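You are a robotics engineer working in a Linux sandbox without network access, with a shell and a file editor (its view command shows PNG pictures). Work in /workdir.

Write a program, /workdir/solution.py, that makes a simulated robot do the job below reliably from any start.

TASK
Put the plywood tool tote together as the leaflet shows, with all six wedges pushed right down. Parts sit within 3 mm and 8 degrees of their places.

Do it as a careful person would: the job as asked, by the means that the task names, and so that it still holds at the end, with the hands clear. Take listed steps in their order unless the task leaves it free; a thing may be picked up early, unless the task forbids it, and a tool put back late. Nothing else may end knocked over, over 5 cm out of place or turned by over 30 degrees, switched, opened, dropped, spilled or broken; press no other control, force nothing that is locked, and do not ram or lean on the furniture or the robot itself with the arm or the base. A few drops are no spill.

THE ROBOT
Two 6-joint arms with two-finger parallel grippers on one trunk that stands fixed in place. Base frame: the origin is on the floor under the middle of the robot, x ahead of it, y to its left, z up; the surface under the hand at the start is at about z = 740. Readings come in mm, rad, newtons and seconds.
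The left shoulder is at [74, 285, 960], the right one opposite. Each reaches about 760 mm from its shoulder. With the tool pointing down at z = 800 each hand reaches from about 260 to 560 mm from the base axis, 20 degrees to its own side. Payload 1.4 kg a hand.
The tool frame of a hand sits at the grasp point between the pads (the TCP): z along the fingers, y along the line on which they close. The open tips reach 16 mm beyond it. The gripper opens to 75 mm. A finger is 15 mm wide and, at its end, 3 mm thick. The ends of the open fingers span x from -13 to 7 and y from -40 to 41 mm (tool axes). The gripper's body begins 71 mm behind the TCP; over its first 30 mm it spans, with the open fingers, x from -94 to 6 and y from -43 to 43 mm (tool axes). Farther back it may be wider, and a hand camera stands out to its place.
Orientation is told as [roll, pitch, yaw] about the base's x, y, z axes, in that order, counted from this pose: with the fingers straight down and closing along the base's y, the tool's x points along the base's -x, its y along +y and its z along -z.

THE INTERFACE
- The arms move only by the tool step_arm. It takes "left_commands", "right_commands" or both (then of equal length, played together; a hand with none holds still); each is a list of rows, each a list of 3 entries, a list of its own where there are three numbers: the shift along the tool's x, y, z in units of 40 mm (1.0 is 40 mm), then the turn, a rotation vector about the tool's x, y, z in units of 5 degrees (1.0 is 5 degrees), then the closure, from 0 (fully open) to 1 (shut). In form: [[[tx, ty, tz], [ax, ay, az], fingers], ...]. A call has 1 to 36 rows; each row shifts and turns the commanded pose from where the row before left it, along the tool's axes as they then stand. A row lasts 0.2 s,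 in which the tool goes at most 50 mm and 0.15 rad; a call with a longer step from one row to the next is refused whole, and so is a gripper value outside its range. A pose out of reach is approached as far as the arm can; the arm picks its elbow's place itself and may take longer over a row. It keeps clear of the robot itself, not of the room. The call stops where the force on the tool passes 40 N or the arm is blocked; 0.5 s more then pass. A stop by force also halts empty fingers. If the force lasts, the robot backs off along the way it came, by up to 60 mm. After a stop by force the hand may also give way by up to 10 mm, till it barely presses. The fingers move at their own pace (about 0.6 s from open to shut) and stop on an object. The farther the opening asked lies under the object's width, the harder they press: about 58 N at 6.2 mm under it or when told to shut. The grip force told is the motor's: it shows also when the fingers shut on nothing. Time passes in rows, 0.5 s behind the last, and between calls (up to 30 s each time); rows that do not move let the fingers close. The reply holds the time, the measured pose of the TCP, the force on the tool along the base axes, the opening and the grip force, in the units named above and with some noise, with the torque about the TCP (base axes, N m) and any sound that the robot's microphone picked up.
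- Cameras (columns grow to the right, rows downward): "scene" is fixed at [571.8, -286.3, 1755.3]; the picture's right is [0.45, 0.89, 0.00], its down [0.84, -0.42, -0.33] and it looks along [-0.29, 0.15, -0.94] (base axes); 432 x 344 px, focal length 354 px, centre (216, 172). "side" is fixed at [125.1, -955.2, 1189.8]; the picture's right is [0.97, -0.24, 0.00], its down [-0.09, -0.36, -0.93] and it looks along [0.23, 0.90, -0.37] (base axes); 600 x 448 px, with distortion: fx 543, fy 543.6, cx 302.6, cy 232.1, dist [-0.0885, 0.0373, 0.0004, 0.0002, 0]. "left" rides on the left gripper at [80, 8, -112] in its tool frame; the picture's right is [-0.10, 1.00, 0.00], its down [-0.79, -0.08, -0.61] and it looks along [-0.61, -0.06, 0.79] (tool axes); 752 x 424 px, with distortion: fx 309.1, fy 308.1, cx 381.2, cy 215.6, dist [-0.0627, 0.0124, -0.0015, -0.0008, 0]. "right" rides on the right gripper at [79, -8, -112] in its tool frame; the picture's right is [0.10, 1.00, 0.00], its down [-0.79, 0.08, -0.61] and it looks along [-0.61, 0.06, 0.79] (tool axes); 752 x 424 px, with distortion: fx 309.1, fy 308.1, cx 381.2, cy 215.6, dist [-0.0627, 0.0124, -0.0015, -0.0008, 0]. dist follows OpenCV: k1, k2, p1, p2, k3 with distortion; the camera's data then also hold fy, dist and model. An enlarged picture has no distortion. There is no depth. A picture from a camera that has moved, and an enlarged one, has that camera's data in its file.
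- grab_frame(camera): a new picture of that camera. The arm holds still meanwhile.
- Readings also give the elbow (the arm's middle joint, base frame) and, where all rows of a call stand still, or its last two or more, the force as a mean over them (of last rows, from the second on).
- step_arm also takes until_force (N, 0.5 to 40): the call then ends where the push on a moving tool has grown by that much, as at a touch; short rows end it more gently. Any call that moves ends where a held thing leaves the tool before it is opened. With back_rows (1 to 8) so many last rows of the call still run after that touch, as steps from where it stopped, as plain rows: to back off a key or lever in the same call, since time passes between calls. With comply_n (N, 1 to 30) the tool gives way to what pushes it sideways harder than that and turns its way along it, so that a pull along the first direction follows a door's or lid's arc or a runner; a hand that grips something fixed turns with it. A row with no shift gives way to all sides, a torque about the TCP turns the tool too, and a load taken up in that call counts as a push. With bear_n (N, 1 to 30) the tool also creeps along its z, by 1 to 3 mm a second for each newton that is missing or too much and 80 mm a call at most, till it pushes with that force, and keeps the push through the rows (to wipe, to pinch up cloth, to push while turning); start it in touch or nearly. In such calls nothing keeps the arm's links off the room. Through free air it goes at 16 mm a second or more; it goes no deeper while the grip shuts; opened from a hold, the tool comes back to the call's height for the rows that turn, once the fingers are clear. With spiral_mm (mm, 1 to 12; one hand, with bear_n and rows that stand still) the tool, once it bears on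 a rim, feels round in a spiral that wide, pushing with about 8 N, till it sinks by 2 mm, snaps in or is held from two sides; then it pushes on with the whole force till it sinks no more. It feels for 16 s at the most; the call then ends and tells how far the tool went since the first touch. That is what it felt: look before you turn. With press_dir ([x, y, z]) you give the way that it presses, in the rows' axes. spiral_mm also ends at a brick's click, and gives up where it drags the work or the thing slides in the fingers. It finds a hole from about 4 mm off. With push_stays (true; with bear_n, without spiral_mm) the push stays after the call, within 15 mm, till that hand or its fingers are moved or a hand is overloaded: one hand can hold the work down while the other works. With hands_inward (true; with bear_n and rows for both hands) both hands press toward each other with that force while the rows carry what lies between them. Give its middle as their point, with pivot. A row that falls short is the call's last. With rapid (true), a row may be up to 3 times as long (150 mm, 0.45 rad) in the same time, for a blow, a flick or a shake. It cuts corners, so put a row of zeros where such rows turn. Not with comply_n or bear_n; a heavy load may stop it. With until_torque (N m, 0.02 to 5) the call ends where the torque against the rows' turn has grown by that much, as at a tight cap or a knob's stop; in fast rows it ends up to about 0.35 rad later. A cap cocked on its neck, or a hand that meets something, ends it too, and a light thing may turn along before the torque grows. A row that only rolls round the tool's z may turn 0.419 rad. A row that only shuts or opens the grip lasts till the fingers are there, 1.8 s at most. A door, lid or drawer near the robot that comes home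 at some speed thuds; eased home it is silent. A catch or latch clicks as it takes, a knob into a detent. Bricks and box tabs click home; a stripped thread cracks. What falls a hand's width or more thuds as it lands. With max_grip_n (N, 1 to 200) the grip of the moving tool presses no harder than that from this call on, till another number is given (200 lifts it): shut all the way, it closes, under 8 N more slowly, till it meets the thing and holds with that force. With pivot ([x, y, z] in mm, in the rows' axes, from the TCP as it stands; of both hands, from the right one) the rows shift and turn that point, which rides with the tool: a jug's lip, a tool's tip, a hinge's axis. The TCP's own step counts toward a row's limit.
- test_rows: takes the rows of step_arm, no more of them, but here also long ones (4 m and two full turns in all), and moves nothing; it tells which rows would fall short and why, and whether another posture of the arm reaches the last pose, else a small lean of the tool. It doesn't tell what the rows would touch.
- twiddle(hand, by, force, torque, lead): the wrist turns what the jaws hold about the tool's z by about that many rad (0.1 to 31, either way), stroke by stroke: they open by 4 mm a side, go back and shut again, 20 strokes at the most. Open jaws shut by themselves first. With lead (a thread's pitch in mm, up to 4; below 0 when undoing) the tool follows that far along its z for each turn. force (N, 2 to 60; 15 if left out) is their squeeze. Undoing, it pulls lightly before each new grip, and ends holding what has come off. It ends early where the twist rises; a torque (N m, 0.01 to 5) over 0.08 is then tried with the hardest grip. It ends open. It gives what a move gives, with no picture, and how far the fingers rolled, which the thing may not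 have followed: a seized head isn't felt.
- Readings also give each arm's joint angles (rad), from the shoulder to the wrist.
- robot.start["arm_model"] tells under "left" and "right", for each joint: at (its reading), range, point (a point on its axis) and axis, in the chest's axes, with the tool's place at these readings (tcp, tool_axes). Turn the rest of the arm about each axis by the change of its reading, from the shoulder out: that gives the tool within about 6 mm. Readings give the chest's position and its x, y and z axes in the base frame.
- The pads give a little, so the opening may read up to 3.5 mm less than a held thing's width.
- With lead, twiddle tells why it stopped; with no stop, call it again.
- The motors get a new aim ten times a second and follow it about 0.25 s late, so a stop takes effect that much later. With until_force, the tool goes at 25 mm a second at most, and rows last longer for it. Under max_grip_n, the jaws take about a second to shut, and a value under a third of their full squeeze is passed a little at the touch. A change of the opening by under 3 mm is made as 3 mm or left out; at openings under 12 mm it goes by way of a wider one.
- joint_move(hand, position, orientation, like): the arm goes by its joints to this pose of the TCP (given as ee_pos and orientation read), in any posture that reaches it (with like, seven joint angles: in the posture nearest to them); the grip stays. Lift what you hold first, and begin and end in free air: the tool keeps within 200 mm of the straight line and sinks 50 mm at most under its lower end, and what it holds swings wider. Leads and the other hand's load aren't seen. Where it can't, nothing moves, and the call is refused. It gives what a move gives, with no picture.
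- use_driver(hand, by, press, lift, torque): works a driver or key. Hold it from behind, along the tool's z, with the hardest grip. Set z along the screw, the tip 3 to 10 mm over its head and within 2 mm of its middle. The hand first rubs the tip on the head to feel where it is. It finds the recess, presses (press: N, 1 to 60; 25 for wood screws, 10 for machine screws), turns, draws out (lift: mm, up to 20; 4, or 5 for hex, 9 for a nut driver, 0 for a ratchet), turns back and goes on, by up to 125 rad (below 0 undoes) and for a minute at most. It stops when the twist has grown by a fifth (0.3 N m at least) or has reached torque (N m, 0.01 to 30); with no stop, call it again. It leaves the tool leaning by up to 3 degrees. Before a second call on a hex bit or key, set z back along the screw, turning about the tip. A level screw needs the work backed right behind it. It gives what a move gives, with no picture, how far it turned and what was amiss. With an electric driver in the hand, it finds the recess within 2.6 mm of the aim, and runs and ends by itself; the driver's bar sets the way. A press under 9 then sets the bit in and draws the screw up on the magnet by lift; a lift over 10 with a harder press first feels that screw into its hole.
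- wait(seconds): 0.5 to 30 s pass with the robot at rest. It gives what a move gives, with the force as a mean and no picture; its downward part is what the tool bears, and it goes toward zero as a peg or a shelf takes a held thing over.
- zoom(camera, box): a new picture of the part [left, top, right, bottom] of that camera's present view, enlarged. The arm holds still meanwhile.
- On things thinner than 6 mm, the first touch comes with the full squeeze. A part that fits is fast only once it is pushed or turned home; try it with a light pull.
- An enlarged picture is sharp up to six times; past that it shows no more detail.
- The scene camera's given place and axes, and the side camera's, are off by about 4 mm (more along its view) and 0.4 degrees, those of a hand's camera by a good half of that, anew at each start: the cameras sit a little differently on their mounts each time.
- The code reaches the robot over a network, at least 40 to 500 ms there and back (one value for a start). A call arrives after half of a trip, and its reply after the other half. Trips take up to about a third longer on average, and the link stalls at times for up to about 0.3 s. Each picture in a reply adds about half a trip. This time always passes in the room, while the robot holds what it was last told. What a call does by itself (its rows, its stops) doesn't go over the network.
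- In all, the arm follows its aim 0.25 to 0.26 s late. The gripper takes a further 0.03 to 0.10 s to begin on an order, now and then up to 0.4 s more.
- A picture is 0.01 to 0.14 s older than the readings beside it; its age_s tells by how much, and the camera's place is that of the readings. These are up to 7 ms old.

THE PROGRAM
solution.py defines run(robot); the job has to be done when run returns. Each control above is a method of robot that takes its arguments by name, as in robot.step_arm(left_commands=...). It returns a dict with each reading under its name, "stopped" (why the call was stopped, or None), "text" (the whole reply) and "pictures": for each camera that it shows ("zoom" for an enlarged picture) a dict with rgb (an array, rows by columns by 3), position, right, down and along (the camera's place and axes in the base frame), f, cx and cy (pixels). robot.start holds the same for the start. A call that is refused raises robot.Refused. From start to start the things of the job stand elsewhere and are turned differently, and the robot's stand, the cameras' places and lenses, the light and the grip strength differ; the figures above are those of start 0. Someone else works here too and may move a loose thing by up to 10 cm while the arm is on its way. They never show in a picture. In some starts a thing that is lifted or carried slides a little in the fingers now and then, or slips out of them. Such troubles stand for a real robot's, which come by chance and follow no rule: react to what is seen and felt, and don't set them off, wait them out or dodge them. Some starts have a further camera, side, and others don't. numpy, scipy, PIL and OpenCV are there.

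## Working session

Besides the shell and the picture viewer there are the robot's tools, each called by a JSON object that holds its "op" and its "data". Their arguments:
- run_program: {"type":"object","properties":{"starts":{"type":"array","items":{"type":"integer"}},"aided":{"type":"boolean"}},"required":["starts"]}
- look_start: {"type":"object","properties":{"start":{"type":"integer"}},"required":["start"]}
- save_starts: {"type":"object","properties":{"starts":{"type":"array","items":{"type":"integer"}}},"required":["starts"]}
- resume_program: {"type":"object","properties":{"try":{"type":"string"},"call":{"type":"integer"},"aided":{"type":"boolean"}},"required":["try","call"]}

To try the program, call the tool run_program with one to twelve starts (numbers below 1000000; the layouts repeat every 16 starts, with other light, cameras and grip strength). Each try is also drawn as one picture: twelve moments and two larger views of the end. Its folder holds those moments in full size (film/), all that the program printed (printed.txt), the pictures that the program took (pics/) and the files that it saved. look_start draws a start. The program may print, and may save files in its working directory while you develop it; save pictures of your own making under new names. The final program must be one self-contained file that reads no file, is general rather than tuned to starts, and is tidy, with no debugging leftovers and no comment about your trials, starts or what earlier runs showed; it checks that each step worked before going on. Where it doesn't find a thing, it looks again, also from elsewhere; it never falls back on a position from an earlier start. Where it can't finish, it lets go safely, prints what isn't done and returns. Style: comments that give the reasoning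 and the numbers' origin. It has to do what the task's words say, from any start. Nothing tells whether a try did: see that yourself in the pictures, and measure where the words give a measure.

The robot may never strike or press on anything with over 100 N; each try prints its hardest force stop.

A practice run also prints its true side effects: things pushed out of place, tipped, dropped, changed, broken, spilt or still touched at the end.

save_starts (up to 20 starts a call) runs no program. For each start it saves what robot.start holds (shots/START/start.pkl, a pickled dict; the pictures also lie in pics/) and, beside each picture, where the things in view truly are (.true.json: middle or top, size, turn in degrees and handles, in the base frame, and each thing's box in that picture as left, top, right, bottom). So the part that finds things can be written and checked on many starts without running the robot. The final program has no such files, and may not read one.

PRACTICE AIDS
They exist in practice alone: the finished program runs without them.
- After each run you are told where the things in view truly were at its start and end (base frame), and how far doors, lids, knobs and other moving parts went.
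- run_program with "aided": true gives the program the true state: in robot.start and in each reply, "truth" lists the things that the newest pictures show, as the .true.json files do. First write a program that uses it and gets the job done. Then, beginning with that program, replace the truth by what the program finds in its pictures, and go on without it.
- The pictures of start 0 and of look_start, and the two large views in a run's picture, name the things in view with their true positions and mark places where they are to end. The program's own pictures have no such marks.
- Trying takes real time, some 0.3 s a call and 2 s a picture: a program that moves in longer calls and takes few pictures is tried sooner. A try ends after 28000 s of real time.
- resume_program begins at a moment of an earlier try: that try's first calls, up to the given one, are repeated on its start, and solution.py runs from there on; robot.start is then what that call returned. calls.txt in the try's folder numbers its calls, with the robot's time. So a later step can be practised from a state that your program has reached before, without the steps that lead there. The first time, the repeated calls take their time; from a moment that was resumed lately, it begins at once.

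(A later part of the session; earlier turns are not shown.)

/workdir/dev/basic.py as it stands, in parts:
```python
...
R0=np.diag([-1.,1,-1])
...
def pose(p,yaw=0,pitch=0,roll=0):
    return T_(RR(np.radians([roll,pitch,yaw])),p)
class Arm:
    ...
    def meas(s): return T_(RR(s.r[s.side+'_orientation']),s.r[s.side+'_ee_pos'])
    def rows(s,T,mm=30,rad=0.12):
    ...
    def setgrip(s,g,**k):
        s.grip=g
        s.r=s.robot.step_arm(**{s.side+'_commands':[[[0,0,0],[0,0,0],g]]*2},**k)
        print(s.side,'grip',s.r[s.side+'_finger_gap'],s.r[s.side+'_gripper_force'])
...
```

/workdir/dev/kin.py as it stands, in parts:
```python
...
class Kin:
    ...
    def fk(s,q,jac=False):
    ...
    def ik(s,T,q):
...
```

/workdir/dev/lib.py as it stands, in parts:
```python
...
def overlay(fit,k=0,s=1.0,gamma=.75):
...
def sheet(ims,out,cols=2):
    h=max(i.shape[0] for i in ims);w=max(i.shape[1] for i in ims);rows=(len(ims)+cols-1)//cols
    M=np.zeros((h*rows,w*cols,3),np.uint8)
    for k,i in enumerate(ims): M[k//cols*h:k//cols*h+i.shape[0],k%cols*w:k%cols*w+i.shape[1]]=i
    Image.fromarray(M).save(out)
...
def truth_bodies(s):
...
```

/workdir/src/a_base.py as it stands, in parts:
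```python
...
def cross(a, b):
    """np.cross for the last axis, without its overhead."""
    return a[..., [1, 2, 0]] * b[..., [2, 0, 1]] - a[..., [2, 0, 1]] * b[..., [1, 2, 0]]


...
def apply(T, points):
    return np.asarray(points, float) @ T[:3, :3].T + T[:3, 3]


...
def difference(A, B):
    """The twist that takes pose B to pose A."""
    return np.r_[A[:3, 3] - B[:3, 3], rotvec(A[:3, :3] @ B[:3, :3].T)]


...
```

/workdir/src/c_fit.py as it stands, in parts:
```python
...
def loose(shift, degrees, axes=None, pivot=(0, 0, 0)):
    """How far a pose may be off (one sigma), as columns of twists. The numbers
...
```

View /workdir/tmp/m1.png

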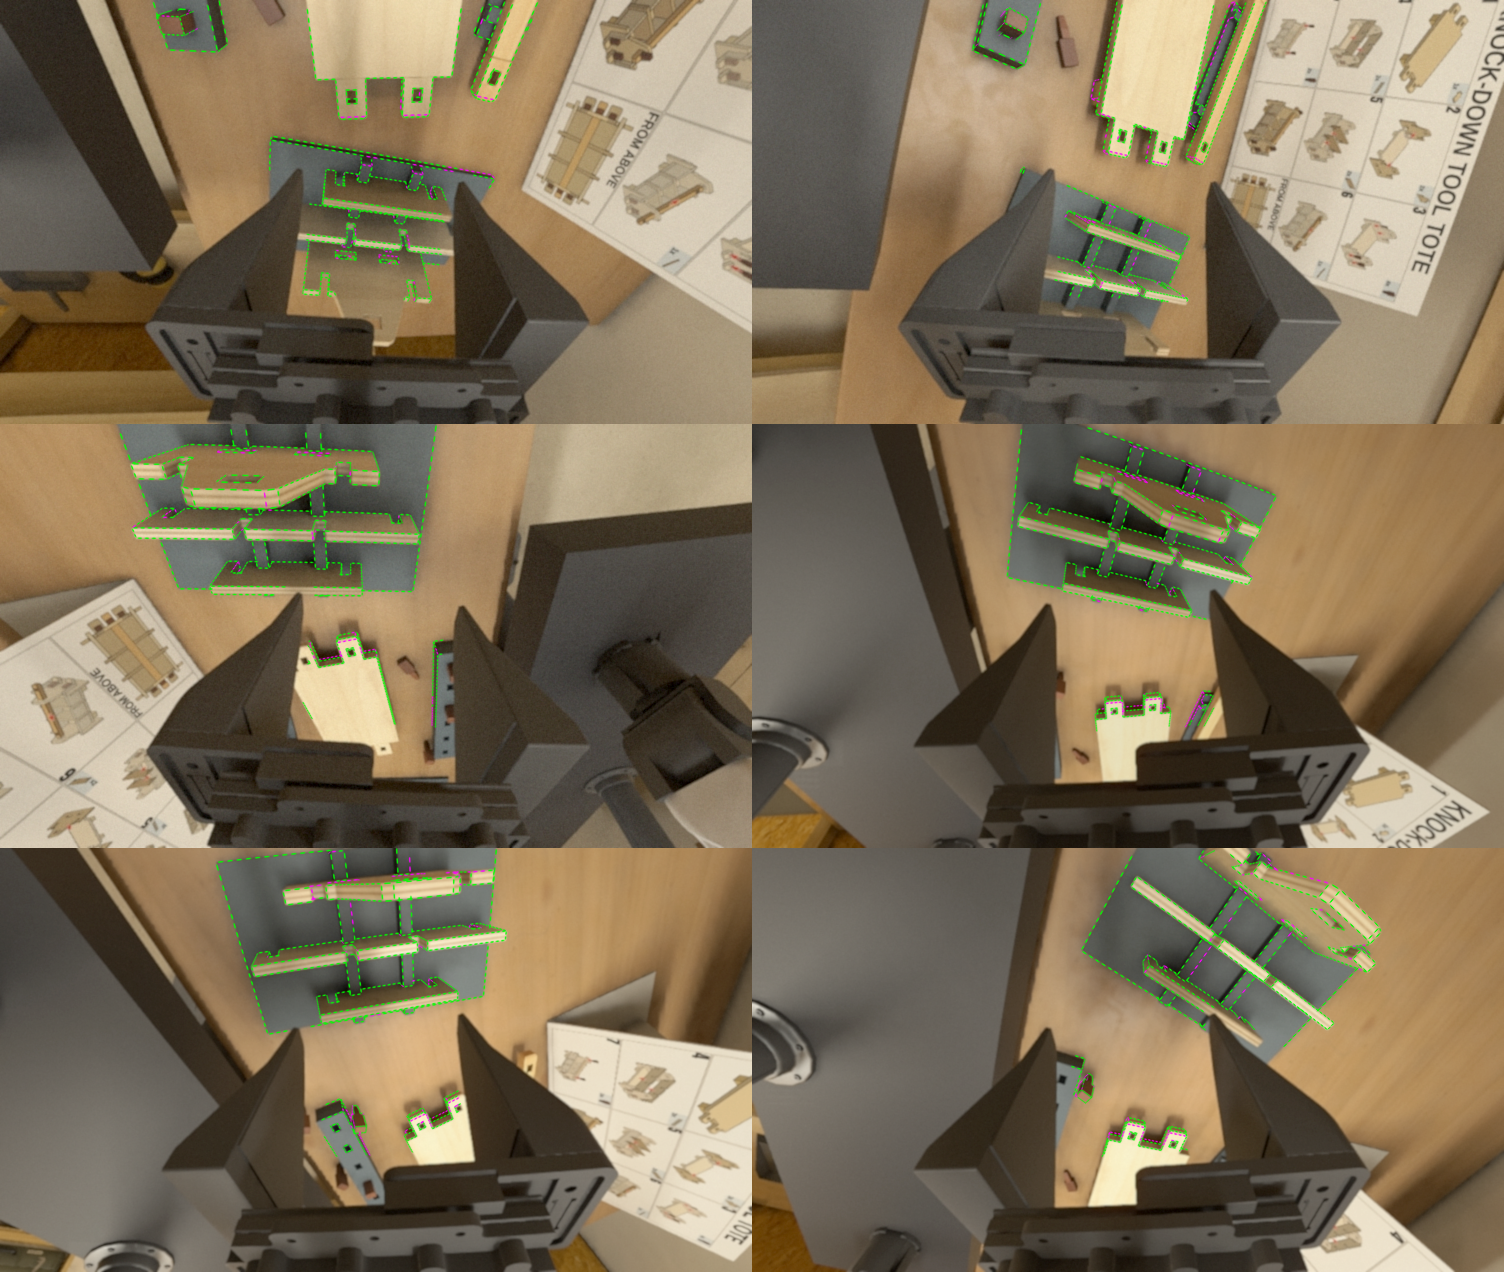

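```bash
cd /workdir && cat > dev/t3.py <<'EOF'
from lib import *
from kin import Kin
out=pickle.load(open('/workdir/tmp/handfit.pkl','rb'))
def gtorque(T,J,P,q):
    # approximate gravity torque per joint (N m)
    m=[(P[1]*.5+P[2]*.5,1.2,1),(P[2]*.5+P[3]*.5,1.0,2),(P[3]*.3+P[4]*.7,.45,3),(P[5],.4,4),(apply(T,[-44,0,-90]),.7,5)]
    return np.array([sum((cross(c-P[j],-9.81*Z*w)@J[3:,j])/1000 for c,w,l in m if l>=j) for j in range(6)])
W=np.r_[1,1,1,200,200,200]
for s in out:
  st=out[s]['start']
  for side in('right','left'):
    k=Kin(st['arm_model'][side],np.array(st['chest position']))
    R=[r for r in out[s]['res'] if r['side']==side]
    cols={n:[] for n in('off','mount','base','grav','gain','fric','sin')};y=[];dq=[];tau=[]
    for r in R:
        q=np.array(r['r'][side+'_joint angles'])[k.use];T,J,P=k.fk(q,True)
        y.append(difference(r['true'],r['read'])*W);Jw=J*W[:,None]
        qc,_=k.ik(r['cmd'],q);e=np.linalg.solve(J,difference(r['cmd'],r['read']));dq.append(e)
        tau.append(J.T@np.r_[np.array(r['r'][side+'_mean force'])/1000,r['r'][side+'_torque']])
        cols['off'].append(Jw*DEG);Rm=T[:3,:3]
        cols['mount'].append(loose(1,1,Rm,Rm@[80,0,-112])*W[:,None])
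        cols['base'].append(loose(1,1,None,k.pt[0]-T[:3,3])*W[:,None])
        g=gtorque(T,J,P,q);cols['grav'].append(Jw*DEG*g);cols['gain'].append(Jw*DEG*(q-np.array([0,.2,1.8,1.2,1.57,0])))
        cols['fric'].append(Jw*e)
    y=np.concatenate(y)
    pri=dict(off=3,mount=np.r_[2,2,2,.3,.3,.3],base=np.r_[3,3,3,.3,.3,.3],grav=1,gain=1,fric=1)
    for names in (['off'],['off','mount'],['off','mount','grav'],['off','mount','grav','fric'],['off','mount','grav','fric','base'],['off','mount','grav','fric','base','gain']):
        A=np.hstack([np.vstack(cols[n])*pri[n] for n in names])
        z=np.linalg.solve(A.T@A/.25+np.eye(A.shape[1]),A.T@y/.25);res=(y-A@z).reshape(-1,6)/W
        print(s,side,names[-1],res[:,:3].std(0),res[:,3:].std(0)/DEG)
        if names[-1]=='base': keep={n:z[6*i:6*i+6]*pri[n] for i,n in enumerate(names)}
    print('   ',keep)
    dq=np.array(dq);tau=np.array(tau)
    print('    cmd-read deg mean',dq.mean(0)/DEG,'abs',np.abs(dq).mean(0)/DEG,'max',np.abs(dq).max(0)/DEG,'K',-(tau*dq).sum(0)/(dq*dq).sum(0),'corr',np.array([np.corrcoef(tau[:,j],dq[:,j])[0,1] for j in range(6)]))
EOF
cd dev && python3 t3.py
```

```text
0 right off [1.45 2.49 1.41] [0.39 0.31 0.14]
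0 right mount [1.49 2.14 1.2 ] [0.19 0.21 0.17]
0 right grav [1.42 2.17 0.78] [0.23 0.2  0.17]
0 right fric [1.11 1.91 0.76] [0.23 0.21 0.17]
0 right base [0.35 0.44 0.46] [0.1  0.1  0.09]
0 right gain [0.35 0.45 0.45] [0.1  0.1  0.08]
    {'off': array([-0.47, -0.09,  1.11,  1.09, -0.9 , -4.95]), 'mount': array([ 0.54,  0.11, -1.09, -0.01, -0.14, -0.05]), 'grav': array([ 0.  ,  0.06, -0.02,  0.69,  0.74, -0.  ]), 'fric': array([-0.4 , -0.06, -0.05, -0.04, -0.09, -0.07]), 'base': array([ 8.8 ,  3.23,  0.78,  0.01, -0.72, -0.  ])}
    cmd-read deg mean [-0.2  -0.03 -0.08  0.23 -0.14 -0.22] abs [0.32 0.55 0.53 0.42 0.44 0.38] max [0.77 0.88 1.04 1.12 0.88 1.19] K [  7.81   1.44  31.04 -12.39   0.12   2.08] corr [-0.46 -0.11 -0.91  0.59  0.02 -0.35]
0 left off [1.24 2.83 1.21] [0.39 0.15 0.18]
0 left mount [0.84 1.33 0.75] [0.31 0.16 0.19]
0 left grav [0.72 1.29 0.6 ] [0.3  0.15 0.19]
0 left fric [0.56 0.87 0.56] [0.3  0.15 0.15]
0 left base [0.48 0.43 0.39] [0.13 0.12 0.11]
0 left gain [0.43 0.38 0.35] [0.12 0.12 0.1 ]
    {'off': array([ 0.23,  0.91, -0.41,  1.38,  1.04, -2.86]), 'mount': array([-2.54,  1.41,  2.75,  0.03,  0.13, -0.04]), 'grav': array([ 0.  ,  0.03,  0.07,  0.8 ,  1.24, -0.  ]), 'fric': array([-0.51, -0.09, -0.02, -0.01, -0.07, -0.23]), 'base': array([ 6.02, -0.21,  1.74, -0.37, -1.18, -0.  ])}
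    cmd-read deg mean [-0.05 -0.29  0.26  0.02 -0.03 -0.02] abs [0.29 0.59 0.6  0.34 0.45 0.39] max [0.77 1.29 1.44 0.77 0.73 0.72] K [ 10.74  -2.38  21.38 -17.    -1.84   1.18] corr [-0.62  0.26 -0.73  0.44  0.32 -0.21]
4 right off [1.1  1.46 1.35] [0.22 0.24 0.12]
4 right mount [1.16 1.3  1.21] [0.18 0.22 0.15]
4 right grav [1.06 1.29 0.67] [0.19 0.23 0.14]
4 right fric [0.99 1.12 0.62] [0.21 0.22 0.09]
4 right base [0.5  0.5  0.52] [0.08 0.09 0.07]
4 right gain [0.46 0.49 0.52] [0.08 0.09 0.07]
    {'off': array([ 0.2 , -0.01,  0.94, -1.03,  1.6 ,  0.65]), 'mount': array([-1.17, -0.06,  4.18,  0.13, -0.1 ,  0.01]), 'grav': array([ 0.  ,  0.04, -0.24,  0.79,  0.9 ,  0.  ]), 'fric': array([-0.65, -0.04, -0.04, -0.03, -0.13, -0.16]), 'base': array([-5.6 ,  2.67,  0.18,  0.05, -0.42,  0.  ])}
    cmd-read deg mean [ 0.06 -0.06 -0.05  0.05 -0.1   0.07] abs [0.19 0.64 0.57 0.4  0.4  0.39] max [0.41 1.2  1.28 0.84 0.74 0.77] K [ 3.53 -2.84 34.79 -7.98  0.91  2.2 ] corr [-0.06  0.2  -0.9   0.2  -0.06 -0.24]
4 left off [2.59 2.69 0.72] [0.62 0.22 0.15]
4 left mount [1.19 1.34 0.72] [0.41 0.18 0.16]
4 left grav [1.13 1.33 0.64] [0.31 0.19 0.17]
4 left fric [0.9  1.15 0.62] [0.3  0.18 0.14]
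4 left base [0.45 0.39 0.33] [0.07 0.08 0.1 ]
4 left gain [0.45 0.37 0.33] [0.08 0.06 0.07]
    {'off': array([ 0.72,  0.63, -0.43,  0.47,  2.41, -0.87]), 'mount': array([-0.56, -1.6 , -1.19,  0.02, -0.21,  0.09]), 'grav': array([0.  , 0.04, 0.14, 0.35, 0.06, 0.  ]), 'fric': array([-0.5 , -0.06, -0.02, -0.02, -0.1 , -0.19]), 'base': array([ 4.59, -3.97, -0.77,  0.02, -1.17, -0.01])}
    cmd-read deg mean [ 0.04 -0.06 -0.07 -0.05  0.06  0.1 ] abs [0.25 0.66 0.59 0.34 0.51 0.39] max [0.57 1.04 1.24 0.76 0.94 0.97] K [  2.98  -3.66  31.19 -11.19   0.63   3.62] corr [-0.16  0.24 -0.8   0.24 -0.09 -0.39]
7 right off [1.96 2.36 2.31] [0.18 0.29 0.22]
7 right mount [0.91 1.23 1.52] [0.21 0.16 0.21]
7 right grav [0.97 1.18 1.1 ] [0.19 0.18 0.18]
7 right fric [0.62 0.96 1.02] [0.21 0.17 0.13]
7 right base [0.49 0.55 0.71] [0.11 0.12 0.1 ]
7 right gain [0.5  0.55 0.69] [0.12 0.12 0.08]
    {'off': array([-0.5 ,  0.24,  0.5 , -1.05, -2.14, -2.21]), 'mount': array([ 1.54,  0.07, -4.41,  0.38,  0.05, -0.03]), 'grav': array([ 0.  ,  0.04, -0.03,  0.44,  0.33, -0.  ]), 'fric': array([-0.72, -0.05,  0.01, -0.05, -0.21, -0.21]), 'base': array([-2.61, -2.5 ,  2.24, -0.17, -0.77, -0.01])}
    cmd-read deg mean [ 0.03 -0.02 -0.04  0.04 -0.15  0.09] abs [0.25 0.66 0.5  0.43 0.42 0.41] max [0.42 1.03 1.21 0.73 0.8  0.73] K [13.23 -2.04 35.12 -2.91 -0.64  1.74] corr [-0.43  0.14 -0.89  0.09  0.16 -0.27]
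7 left off [1.83 1.32 1.01] [0.23 0.17 0.15]
7 left mount [0.74 0.75 0.72] [0.19 0.16 0.14]
7 left grav [0.77 0.75 0.47] [0.19 0.15 0.14]
7 left fric [0.64 0.56 0.42] [0.18 0.15 0.06]
7 left base [0.45 0.42 0.34] [0.06 0.08 0.07]
7 left gain [0.42 0.39 0.34] [0.06 0.07 0.07]
    {'off': array([ 0.15,  0.18, -0.78, -0.01,  0.51, -0.59]), 'mount': array([ 0.36, -1.39, -1.55,  0.06,  0.  ,  0.07]), 'grav': array([ 0.  ,  0.04,  0.12,  0.43,  0.33, -0.  ]), 'fric': array([-0.63, -0.09, -0.04,  0.01, -0.11, -0.07]), 'base': array([-0.89, -2.15, -1.1 , -0.02, -0.62, -0.  ])}
    cmd-read deg mean [ 0.09 -0.13 -0.07 -0.03  0.06  0.11] abs [0.22 0.61 0.54 0.38 0.41 0.38] max [0.55 1.02 1.28 0.81 0.71 0.66] K [ 5.53 -0.51 25.17 -4.21 -1.69  5.64] corr [-0.24  0.06 -0.72  0.12  0.23 -0.62]
```

```bash
cd /workdir
cat > solution.py <<'EOF'
import sys; sys.path.insert(0,'/workdir/dev')
from basic import *
from kin import *
def run(robot):
    st=robot.start;side='right'
    k=Kin(st['arm_model'][side],np.array(st['chest position']))
    R=Arm(robot,side);log=[]
    def jm(T):
        o=Rot.from_matrix(T[:3,:3]@R0.T).as_euler('xyz')
        R.r=robot.joint_move(hand=side,position=list(T[:3,3]),orientation=list(o));R.cmd=T.copy()
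    def rec(tag,pic=False):
        r=R.r=robot.wait(seconds=1)
        q=np.array(r[side+'_joint angles'])[k.use];T,J,P=k.fk(q,True);qc,_=k.ik(R.cmd,q)
        tau=J.T@np.r_[np.array(r[side+'_mean force'])/1000,r[side+'_torque']]
        log.append((tag,qc-q,tau,r,R.cmd.copy(),robot.grab_frame(camera=side)['pictures'][side] if pic else None))
        print(tag,'d',R.meas()[:3,3]-R.cmd[:3,3],'F',r[side+'_mean force'],'dq',np.degrees(qc-q),'tau',tau)
    def go(T,mm=10,**kw):
        R.r=robot.step_arm(right_commands=R.rows(T,mm),**kw);R.cmd=T.copy()
        if R.r['stopped']: print('STOP',R.r['stopped'],R.meas()[:3,3])
    R.setgrip(1)
    jm(pose([350,-170,850],0));rec('free',True)
    go(pose([350,-170,800],0));rec('near',True)
    for z in (790,780,772):
        go(pose([350,-170,z],0));rec(f'z{z}',True)
    for d in ([0,6],[0,12],[0,0],[0,-8],[0,0],[6,0],[0,0],[-6,0],[0,0]):
        go(pose([350+d[0],-170+d[1],772],0));rec(f'{d}',True)
    go(pose([350,-170,815],0));rec('up')
    go(pose([350,-170,765],0),mm=3,until_force=5);print(R.r['text'][:200]);rec('until5')
    go(pose([350,-170,795],0));rec('up30')
    jm(pose([350,-170,800],0));rec('jm')
    R.r=robot.step_arm(right_commands=[[[0,0,0],[0,0,0],1]]*10,bear_n=8);print(R.r['text'][:200],R.r['stopped']);rec('bear8')
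    go(pose([350,-170,830],0));rec('up30')
    jm(pose([350,-170,800],0));rec('jm')
    R.r=robot.step_arm(right_commands=[[[0,0,0],[0,0,0],1]]*10,bear_n=8,push_stays=True);print(R.r['stopped']);rec('bear8stay')
    go(pose([350,-170,830],0));rec('up30')
    # decaying dither in joint space
    rng=np.random.default_rng(0)
    for n in range(4):
        T=pose([350+rng.uniform(-30,80),-170+rng.uniform(-30,30),850],0,-10);jm(T);rec('jm')
        q,_=k.ik(T,k.q0);rows=[]
        for i,a in enumerate(np.linspace(1.3,0.2,8)):
            Tn=k.fk(q+(-1)**i*a*np.radians([.6,1.0,-1.2,.8,.8,.8]));rows+=R.rows(Tn,50);R.cmd=Tn
        rows+=R.rows(T,50);R.cmd=T;robot.step_arm(right_commands=rows);rec('dither')
    pickle.dump(dict(log=log,start=st),open('log.pkl','wb'))
EOF
```

```text
(no output)
```

{"op": "run_program", "data": {"starts": [0], "aided": true}}

```text
start 0: the program ran to its end; ended at 103 s after 77 calls; force stops 0; side effects: none; picture: runs/007_start0/film.png
truly, at the start (base frame, mm): tote floor middle [372.0, -170.0, 758.0], turned -85.0 degrees; handle bar middle [495.0, -148.0, 767.0], turned -97.0 degrees; tote end middle [362.0, 258.0, 824.0], turned -12.0 degrees; tote side middle [350.0, 205.0, 776.0], turned -12.0 degrees; tote divider middle [338.0, 151.0, 776.0], turned -12.0 degrees; tote end middle [379.0, -508.0, 824.0], turned -9.0 degrees; tote side middle [387.0, -454.0, 776.0], turned -9.0 degrees; tote divider middle [396.0, -399.0, 776.0], turned -9.0 degrees; wedge middle [187.0, 28.0, 763.0], turned -118.0 degrees; wedge middle [252.0, -7.0, 763.0], turned -114.0 degrees; wedge middle [188.0, -106.0, 763.0], turned 28.0 degrees; wedge middle [220.0, -143.0, 770.0], turned -90.0 degrees; wedge middle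 [276.0, -216.0, 746.0], turned -10.0 degrees; wedge middle [220.0, -235.0, 770.0], turned -90.0 degrees; right panel holder middle [387.0, -454.0, 752.0], turned -99.0 degrees; wedge block middle [220.0, -120.0, 754.0], turned -90.0 degrees
truly, at the end (base frame, mm): tote floor middle [372.0, -170.0, 758.0], turned -85.0 degrees; handle bar middle [495.0, -148.0, 767.0], turned -97.0 degrees; tote end middle [362.0, 258.0, 824.0], turned -12.0 degrees; tote side middle [350.0, 205.0, 776.0], turned -12.0 degrees; tote divider middle [338.0, 151.0, 776.0], turned -12.0 degrees; tote end middle [379.0, -508.0, 824.0], turned -9.0 degrees; tote side middle [387.0, -454.0, 776.0], turned -9.0 degrees; tote divider middle [396.0, -399.0, 776.0], turned -9.0 degrees; wedge middle [187.0, 28.0, 763.0], turned -118.0 degrees; wedge middle [252.0, -7.0, 763.0], turned -114.0 degrees; wedge middle [188.0, -106.0, 763.0], turned 28.0 degrees; wedge middle [220.0, -143.0, 770.0], turned -90.0 degrees; wedge middle [276.0, -216.0, 746.0], turned -10.0 degrees; wedge middle [220.0, -235.0, 770.0], turned -90.0 degrees; handle rest middle [495.0, -148.0, 749.0], turned -97.0 degrees; wedge block middle [220.0, -120.0, 754.0], turned -90.0 degrees
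left_ee_pos: [273.1, 24.4, 977.3]
left_orientation: [-0.002, -0.012, -0.003]
left_wrist_force: [0.2, 0.2, -0.1]
left_torque: [-0.03, 0.02, -0.01]
left_finger_gap: 75.0
left_gripper_force: 0
until5 d [ 3.   1.1 26.8] F [-0.15, 0.02, 0.96] dq [ 0.36  3.76  1.48 -4.51  0.67  0.35] tau [ 0.05 -0.27 -0.1   0.07 -0.03 -0.02]
up30 d [-0.1 -0.1 19.9] F [0.03, -0.25, -0.54] dq [ 0.36  2.5   1.52 -3.98  0.67  0.35] tau [-0.11  0.16  0.11 -0.01  0.03  0.02]
jm d [3.8 1.1 5.9] F [0.19, -0.27, 0.72] dq [ 0.18  0.77  0.5  -0.42  0.38  0.24] tau [-0.09 -0.22 -0.14  0.02 -0.02 -0.02]
time: 59.9
left_ee_pos: [273.1, 24.4, 977.3]
left_orientation: [-0.002, -0.012, -0.003]
left_wrist_force: [-0.3, 0.4, -0.6]
left_mean force: [-0.03, -0.03, -0.2]
left_torque: [-0.03, 0.0, 0.02]
left_f None
bear8 d [ 2.9  1.  -9.5] F [-0.41, -0.79, 8.07] dq [ 0.18 -1.24 -0.53  2.38  0.27  0.18] tau [-0.11 -2.37 -1.1   0.41  0.01 -0.1 ]
up30 d [ -4.7  -2.3 -29.7] F [-0.13, -0.34, -0.9] dq [ 0.24 -3.51 -2.71  5.05  0.27  0.24] tau [-0.09  0.29  0.23  0.01  0.03 -0.01]
jm d [-2.8 -1.3 -0.3] F [-0.12, -0.41, 0.0] dq [ 0.18  0.02 -0.25 -0.42  0.27  0.18] tau [-0.08  0.05  0.11  0.07  0.05 -0.04]
None
bear8stay d [ 2.6  0.9 -9.5] F [-0.4, -0.78, 8.71] dq [ 0.18 -1.24 -0.53  2.38  0.27  0.18] tau [-0.18 -2.53 -1.18  0.46 -0.07 -0.03]
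up30 d [ -3.7  -1.8 -30.9] F [0.24, -0.03, -0.91] dq [ 0.18 -3.91 -2.36  5.05  0.27  0.24] tau [ 0.02  0.23  0.05 -0.1   0.02 -0.06]
jm d [-4.17  1.71 -6.3 ] F [0.29, 0.43, -0.29] dq [-0.27 -0.87 -0.3  -0.02  0.47 -0.31] tau [ 0.07  0.04 -0.09 -0.11 -0.06  0.06]
dither d [-0.77  0.71 -2.4 ] F [0.43, 0.31, -0.41] dq [-0.16 -0.47 -0.02  0.09 -0.04  0.09] tau [ 0.04  0.1  -0.06 -0.1  -0.04  0.03]
jm d [-0.21 -0.59 -2.1 ] F [1.5, 0.14, -0.15] dq [ 0.08 -0.87  0.49 -0.45  0.1   0.31] tau [-0.09 -0.12 -0.5  -0.35  0.03 -0.01]
dither d [-0.61 -0.39 -1.6 ] F [0.4, 0.06, -0.12] dq [ 0.02 -0.3  -0.08  0.06 -0.01 -0.09] tau [-0.03 -0.   -0.11 -0.09 -0.02  0.02]
jm d [-0.66 -1.07  1.9 ] F [-1.88, -1.09, -0.25] dq [ 0.12  0.82 -0.83  0.63  0.27  0.32] tau [-0.08  0.3   0.77  0.5   0.03 -0.05]
dither d [ 0.24 -0.37  0.1 ] F [0.07, 0.02, -0.12] dq [ 0.06  0.14 -0.16  0.13 -0.02 -0.08] tau [-0.02  0.01 -0.02 -0.04  0.    0.02]
jm d [-0.53  0.33 -2.8 ] F [1.74, 0.79, -0.09] dq [-0.07 -0.7   0.37 -0.31 -0.04 -0.15] tau [-0.   -0.14 -0.61 -0.43 -0.01  0.04]
dither d [-0.43 -0.57 -1.9 ] F [0.36, 0.31, -0.14] dq [ 0.05 -0.31 -0.14  0.08  0.18  0.13] tau [ 0.06 -0.02 -0.14 -0.13 -0.01  0.  ]
```

```bash
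cd /workdir; ls -la . src dev runs; wc -l src/* dev/*
```

```text
.:
total 56
drwxr-xr-x  9 agent agent 4096 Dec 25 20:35 .
drwxr-xr-x 22 root  root  4096 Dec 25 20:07 ..
drwxr-xr-x  3 agent agent 4096 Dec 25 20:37 dev
-rw-r--r--  1 agent agent  653 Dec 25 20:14 mont.py
drwxr-xr-x  2 agent agent 4096 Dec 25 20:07 pics
drwxr-xr-x 10 agent agent 4096 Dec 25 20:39 runs
drwxr-xr-x 18 agent agent 4096 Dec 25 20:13 shots
-rw-r--r--  1 agent agent 2460 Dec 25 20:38 solution.py
drwxr-xr-x  2 agent agent 4096 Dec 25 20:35 src
drwxr-xr-x  3 agent agent 4096 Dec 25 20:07 start0
drwxr-xr-x  2 agent agent 4096 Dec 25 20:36 tmp
-rw-r--r--  1 agent agent  750 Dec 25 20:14 tr.py
-rw-r--r--  1 agent agent  301 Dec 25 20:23 unlog.py

dev:
total 40
drwxr-xr-x 3 agent agent 4096 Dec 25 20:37 .
drwxr-xr-x 9 agent agent 4096 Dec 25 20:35 ..
drwxr-xr-x 2 agent agent 4096 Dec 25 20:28 __pycache__
-rw-r--r-- 1 agent agent 2330 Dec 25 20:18 basic.py
-rw-r--r-- 1 agent agent 1422 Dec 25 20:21 kin.py
-rw-r--r-- 1 agent agent 2441 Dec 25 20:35 lib.py
-rw-r--r-- 1 agent agent 1062 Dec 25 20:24 ortho.py
-rw-r--r-- 1 agent agent  676 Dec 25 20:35 t1.py
-rw-r--r-- 1 agent agent 1642 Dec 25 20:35 t2.py
-rw-r--r-- 1 agent agent 2272 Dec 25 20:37 t3.py

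runs:
total 40
drwxr-xr-x 10 agent agent 4096 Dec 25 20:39 .
drwxr-xr-x  9 agent agent 4096 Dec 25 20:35 ..
drwxr-xr-x  4 agent agent 4096 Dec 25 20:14 002_start0
drwxr-xr-x  4 agent agent 4096 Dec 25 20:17 003_start0
drwxr-xr-x  4 agent agent 4096 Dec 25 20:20 004_start0
drwxr-xr-x  4 agent agent 4096 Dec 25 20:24 005_start0
drwxr-xr-x  4 agent agent 4096 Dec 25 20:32 006_start0
drwxr-xr-x  4 agent agent 4096 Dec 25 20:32 006_start4
drwxr-xr-x  4 agent agent 4096 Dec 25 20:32 006_start7
drwxr-xr-x  4 agent agent 4096 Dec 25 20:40 007_start0

src:
total 32
drwxr-xr-x 2 agent agent  4096 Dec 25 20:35 .
drwxr-xr-x 9 agent agent  4096 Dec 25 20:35 ..
-rw-r--r-- 1 agent agent  1842 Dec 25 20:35 a_base.py
-rw-r--r-- 1 agent agent  7051 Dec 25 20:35 b_shapes.py
-rw-r--r-- 1 agent agent 11775 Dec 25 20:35 c_fit.py
     78 src/a_base.py
    151 src/b_shapes.py
    219 src/c_fit.py
      0 dev/__pycache__
     48 dev/basic.py
     30 dev/kin.py
     48 dev/lib.py
     19 dev/ortho.py
     12 dev/t1.py
     31 dev/t2.py
     34 dev/t3.py
    670 totalwc: dev/__pycache__: Is a directory
```

```bash
cd /workdir; cat src/a_base.py src/b_shapes.py
```

```text
import itertools

import cv2
import numpy as np
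from scipy.spatial import ConvexHull
from scipy.spatial.transform import Rotation

# ---------------------------------------------------------------------------
# Poses (4 x 4 matrices; mm and rad unless a name says degrees)
# ---------------------------------------------------------------------------

X, Y, Z = np.eye(3)
DEG = np.pi / 180
TOOL_DOWN = np.diag([-1.0, 1.0, -1.0])      # tool axes at orientation [0, 0, 0]
norm = np.linalg.norm


def unit(v):
    return np.asarray(v, float) / max(norm(v), 1e-12)


def cross(a, b):
    """np.cross for the last axis, without its overhead."""
    return a[..., [1, 2, 0]] * b[..., [2, 0, 1]] - a[..., [2, 0, 1]] * b[..., [1, 2, 0]]


def rot(vector):
    return cv2.Rodrigues(np.asarray(vector, float))[0]


def rotvec(R):
    return Rotation.from_matrix(R[:3, :3]).as_rotvec()


def pose(p=(0, 0, 0), R=None):
    T = np.eye(4)
    T[:3, 3] = p
    if R is not None:
        T[:3, :3] = R
    return T


def flat_pose(x, y, z, yaw):
    return pose((x, y, z), rot(Z * yaw))


def inv(T):
    return pose(-T[:3, :3].T @ T[:3, 3], T[:3, :3].T)


def apply(T, points):
    return np.asarray(points, float) @ T[:3, :3].T + T[:3, 3]


def shifted(T, v):
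    return pose(T[:3, 3] + v, T[:3, :3])


def twisted(T, twist, pivot=None):
    """T shifted by twist[:3] and turned by twist[3:] about pivot (base axes)."""
    pivot = T[:3, 3] if pivot is None else pivot
    R = rot(twist[3:])
    return pose(R @ (T[:3, 3] - pivot) + pivot + twist[:3], R @ T[:3, :3])


def difference(A, B):
    """The twist that takes pose B to pose A."""
    return np.r_[A[:3, 3] - B[:3, 3], rotvec(A[:3, :3] @ B[:3, :3].T)]


def heading(T):
    return np.arctan2(T[1, 0], T[0, 0])


def angle_between(a, b):
    return np.arccos(np.clip(unit(a) @ unit(b), -1, 1))


# ---------------------------------------------------------------------------
# Solid models. Sizes were measured in enlarged pictures of the parts.
# ---------------------------------------------------------------------------

def box(x0, x1, y0, y1, z0, z1):
    return np.array(list(itertools.product((x0, x1), (y0, y1), (z0, z1))), float)


def slab(outline, thickness=9.0):
    """A convex outline in x and z, cut from the 9 mm ply."""
    return np.array([(x, s * thickness / 2, z) for x, z in outline for s in (-1, 1)], float)


def strip(x0, x1, z0, z1):
    return box(x0, x1, -4.5, 4.5, z0, z1)


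def mirrored(solids):
    """The solids and their mirror images across x = 0."""
    return solids + [s * (-1, 1, 1) for s in solids]


class Shape:
    """A union of convex solids, with points spread along its outer edges."""

    def __init__(self, solids, step=None):
        self.solids = solids
        faces = [self._planes(s) for s in solids]
        most = max(len(f) for f in faces)
        self.planes = np.array([np.vstack([f] + [f[:1]] * (most - len(f))) for f in faces])
        self.corners = np.vstack(solids)
        self.middle = (self.corners.min(0) + self.corners.max(0)) / 2
        self.radius = norm(self.corners - self.middle, axis=1).max()
        self.edge = np.zeros((0, 13))
        if step:
            self.edge = np.vstack([self._edge_points(s, f, step) for s, f in zip(solids, faces)])

    @staticmethod
    def _planes(solid):
        planes = ConvexHull(solid).equations
        return planes[np.unique(planes.round(4) + 0.0, axis=0, return_index=True)[1]]

    def _edge_points(self, solid, planes, step):
        """Rows of point, direction, the two faces' normals and length. Seams,
        where a face is covered by a neighbouring solid, are left out."""
        on = np.abs(solid @ planes[:, :3].T + planes[:, 3]) < 1e-3
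        rows = [np.zeros((0, 13))]
        for i, j in itertools.combinations(range(len(planes)), 2):
            ends = solid[on[:, i] & on[:, j]]
            if len(ends) < 2:
                continue
            n1, n2 = planes[i, :3], planes[j, :3]
            along = unit(cross(n1, n2))
            a, b = ends[(ends @ along).argmin()], ends[(ends @ along).argmax()]
            if norm(b - a) < 3:
                continue
            count = max(1, round(norm(b - a) / step))
            points = a + np.outer((np.arange(count) + 0.5) / count, b - a)
            bare = np.ones(count, bool)
            for n, other in ((n1, n2), (n2, n1)):
                bare &= self.distance(points + 0.1 * n - 0.3 * unit(other - n * (n @ other))) > 0
            rest = np.r_[along, n1, n2, norm(b - a) / count]
            rows.append(np.hstack([points[bare], np.tile(rest, (bare.sum(), 1))]))
        return np.vstack(rows)

    def _heights(self, points):
        """Height of each point over each face: faces, solids, points."""
        planes = self.planes.transpose(1, 0, 2)
        return planes[..., :3] @ points.T + planes[..., 3:]

    def distance(self, points):
        """Distance to the shape, negative inside; too small by a little near corners."""
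        return self._heights(points).max(0).min(0)

    def hides(self, eye, points, margin):
        """Which points the shape, grown by margin, hides from the eye."""
        a = self._heights(eye[None]) - margin
        b = self._heights(points) - margin
        crossing = a / np.where(np.abs(a - b) < 1e-9, 1e-9, a - b)
        enter = np.where(a > 0, np.where(b > 0, 2.0, crossing), 0.0).max(0)
        leave = np.where((a <= 0) & (b > 0), crossing, 1.0).min(0)
        return (enter < leave).any(0)


def pierced_tongue(y, half_width, z0, z1):
    """The last 38 mm of a tenon or of the bar: a 12.6 x 9 mm wedge hole and a
    tip with a 2 mm lead."""
    y0, y1 = y - half_width, y + half_width
    tip = np.vstack([box(122.3, 135, y0, y1, z0, z1), box(138, 138, y0 + 2, y1 - 2, z0 + 2, z1 - 2)])
    return [box(100, 109.7, y0, y1, z0, z1), box(109.7, 122.3, y0, y - 4.5, z0, z1),
            box(109.7, 122.3, y + 4.5, y1, z0, z1), tip]


HOLE_X = 116.0          # wedge holes, from the middle of the floor or the bar
END_X = 104.5           # middle of an end panel when it is home
TENON_Y = 30.0
SIDE_Y = 55.5
DIVIDER_X = 33.3
DECK_Z = 36.0           # top of the floor and its tenons over the table
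WINDOW_Z = 126.0        # middle of the ends' windows
SHANK, HEAD = 21.0, 26.0

# The floor's frame lies on the table under its middle, x along it.
FLOOR = Shape([box(-100, 100, -60, 60, 24, 36)] + mirrored(
    [box(62, 82, -57, 57, 0, 24)] + pierced_tongue(TENON_Y, 13, 24, 36) + pierced_tongue(-TENON_Y, 13, 24, 36)), 6)
# A panel's frame lies at the middle of its lower edge, x along that edge.
END = Shape([strip(-80, 80, 0, 23.2), strip(-16.2, 16.2, 23.2, 36.8), strip(-80, 80, 36.8, 63),
             strip(-50.5, 50.5, 63, 90), slab([(-44, 90), (44, 90), (34.3, 117.2), (-34.3, 117.2)]),
             slab([(-28, 134.8), (28, 134.8), (24, 146), (18, 150), (-18, 150), (-24, 146)])] + mirrored(
    [strip(43.8, 80, 23.2, 36.8), strip(60.5, 80, 63, 90),
     slab([(10.8, 117.2), (34.3, 117.2), (28, 134.8), (10.8, 134.8)])]), 6)
SIDE = Shape([strip(-99.5, 99.5, 0, 27), strip(-28.3, 28.3, 27, 54)] + mirrored(
    [strip(109.5, 121, 0, 27), strip(38.3, 121, 27, 54)]), 6)
DIVIDER = Shape([strip(-50.5, 50.5, 0, 27), strip(-72, 72, 27, 54)] + mirrored([strip(60.5, 72, 0, 27)]), 6)
BAR = Shape([box(-100, 100, -10, 10, -8, 8)] + mirrored(pierced_tongue(0, 10, -8, 8)), 6)
# A wedge's frame lies under its head, x across the head's 12 mm.
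WEDGE = Shape([box(-6, 6, -8, 8, 0, HEAD), box(-6, 6, -4.2, 4.2, -8.5, 0),
               np.vstack([box(-6, 6, -4.2, 4.2, -8.5, -8.5), box(-4, 4, -3, 3, -SHANK, -SHANK)])], 3)
BLOCK_HOLES = 46.0 * np.arange(6) - 115
BLOCK = Shape([box(-138, 138, -20, -5, 0, 28), box(-138, 138, 5, 20, 0, 28)] +
              [box(max(x - 39, -138), x - 7, -5, 5, 0, 28) for x in BLOCK_HOLES] + [box(122, 138, -5, 5, 0, 28)], 7)
# A holder's x runs along its panels, which stand 55 mm apart on its 9 mm base.
HOLDER = Shape([box(-135, 135, -85, 85, 0, 9)] + mirrored(
    [box(24, 36, a, b, 9, 25) for a, b in ((-83, -60), (-50, -5), (5, 50), (60, 83))]), 8)
REST = Shape([box(-90, 90, -20, 20, 0, 9)] + mirrored([box(64, 76, -20, 20, 9, 19)]), 8)


class Body:
    """A shape at a pose, which may ride on another body."""

    def __init__(self, name, shape=None, T=None, parent=None, margin=-0.3):
        self.name, self.shape, self.parent, self.margin = name, shape, parent, margin
        self.local = np.eye(4) if T is None else T

    @property
    def T(self):
        return self.local if self.parent is None else self.parent.T @ self.local

    @T.setter
    def T(self, T):
        self.local = T if self.parent is None else inv(self.parent.T) @ T

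    def ride_on(self, parent):
        T = self.T
        self.parent = parent
        self.T = T

    def rides_on(self, other):
        return self is other or (self.parent is not None and self.parent.rides_on(other))
```

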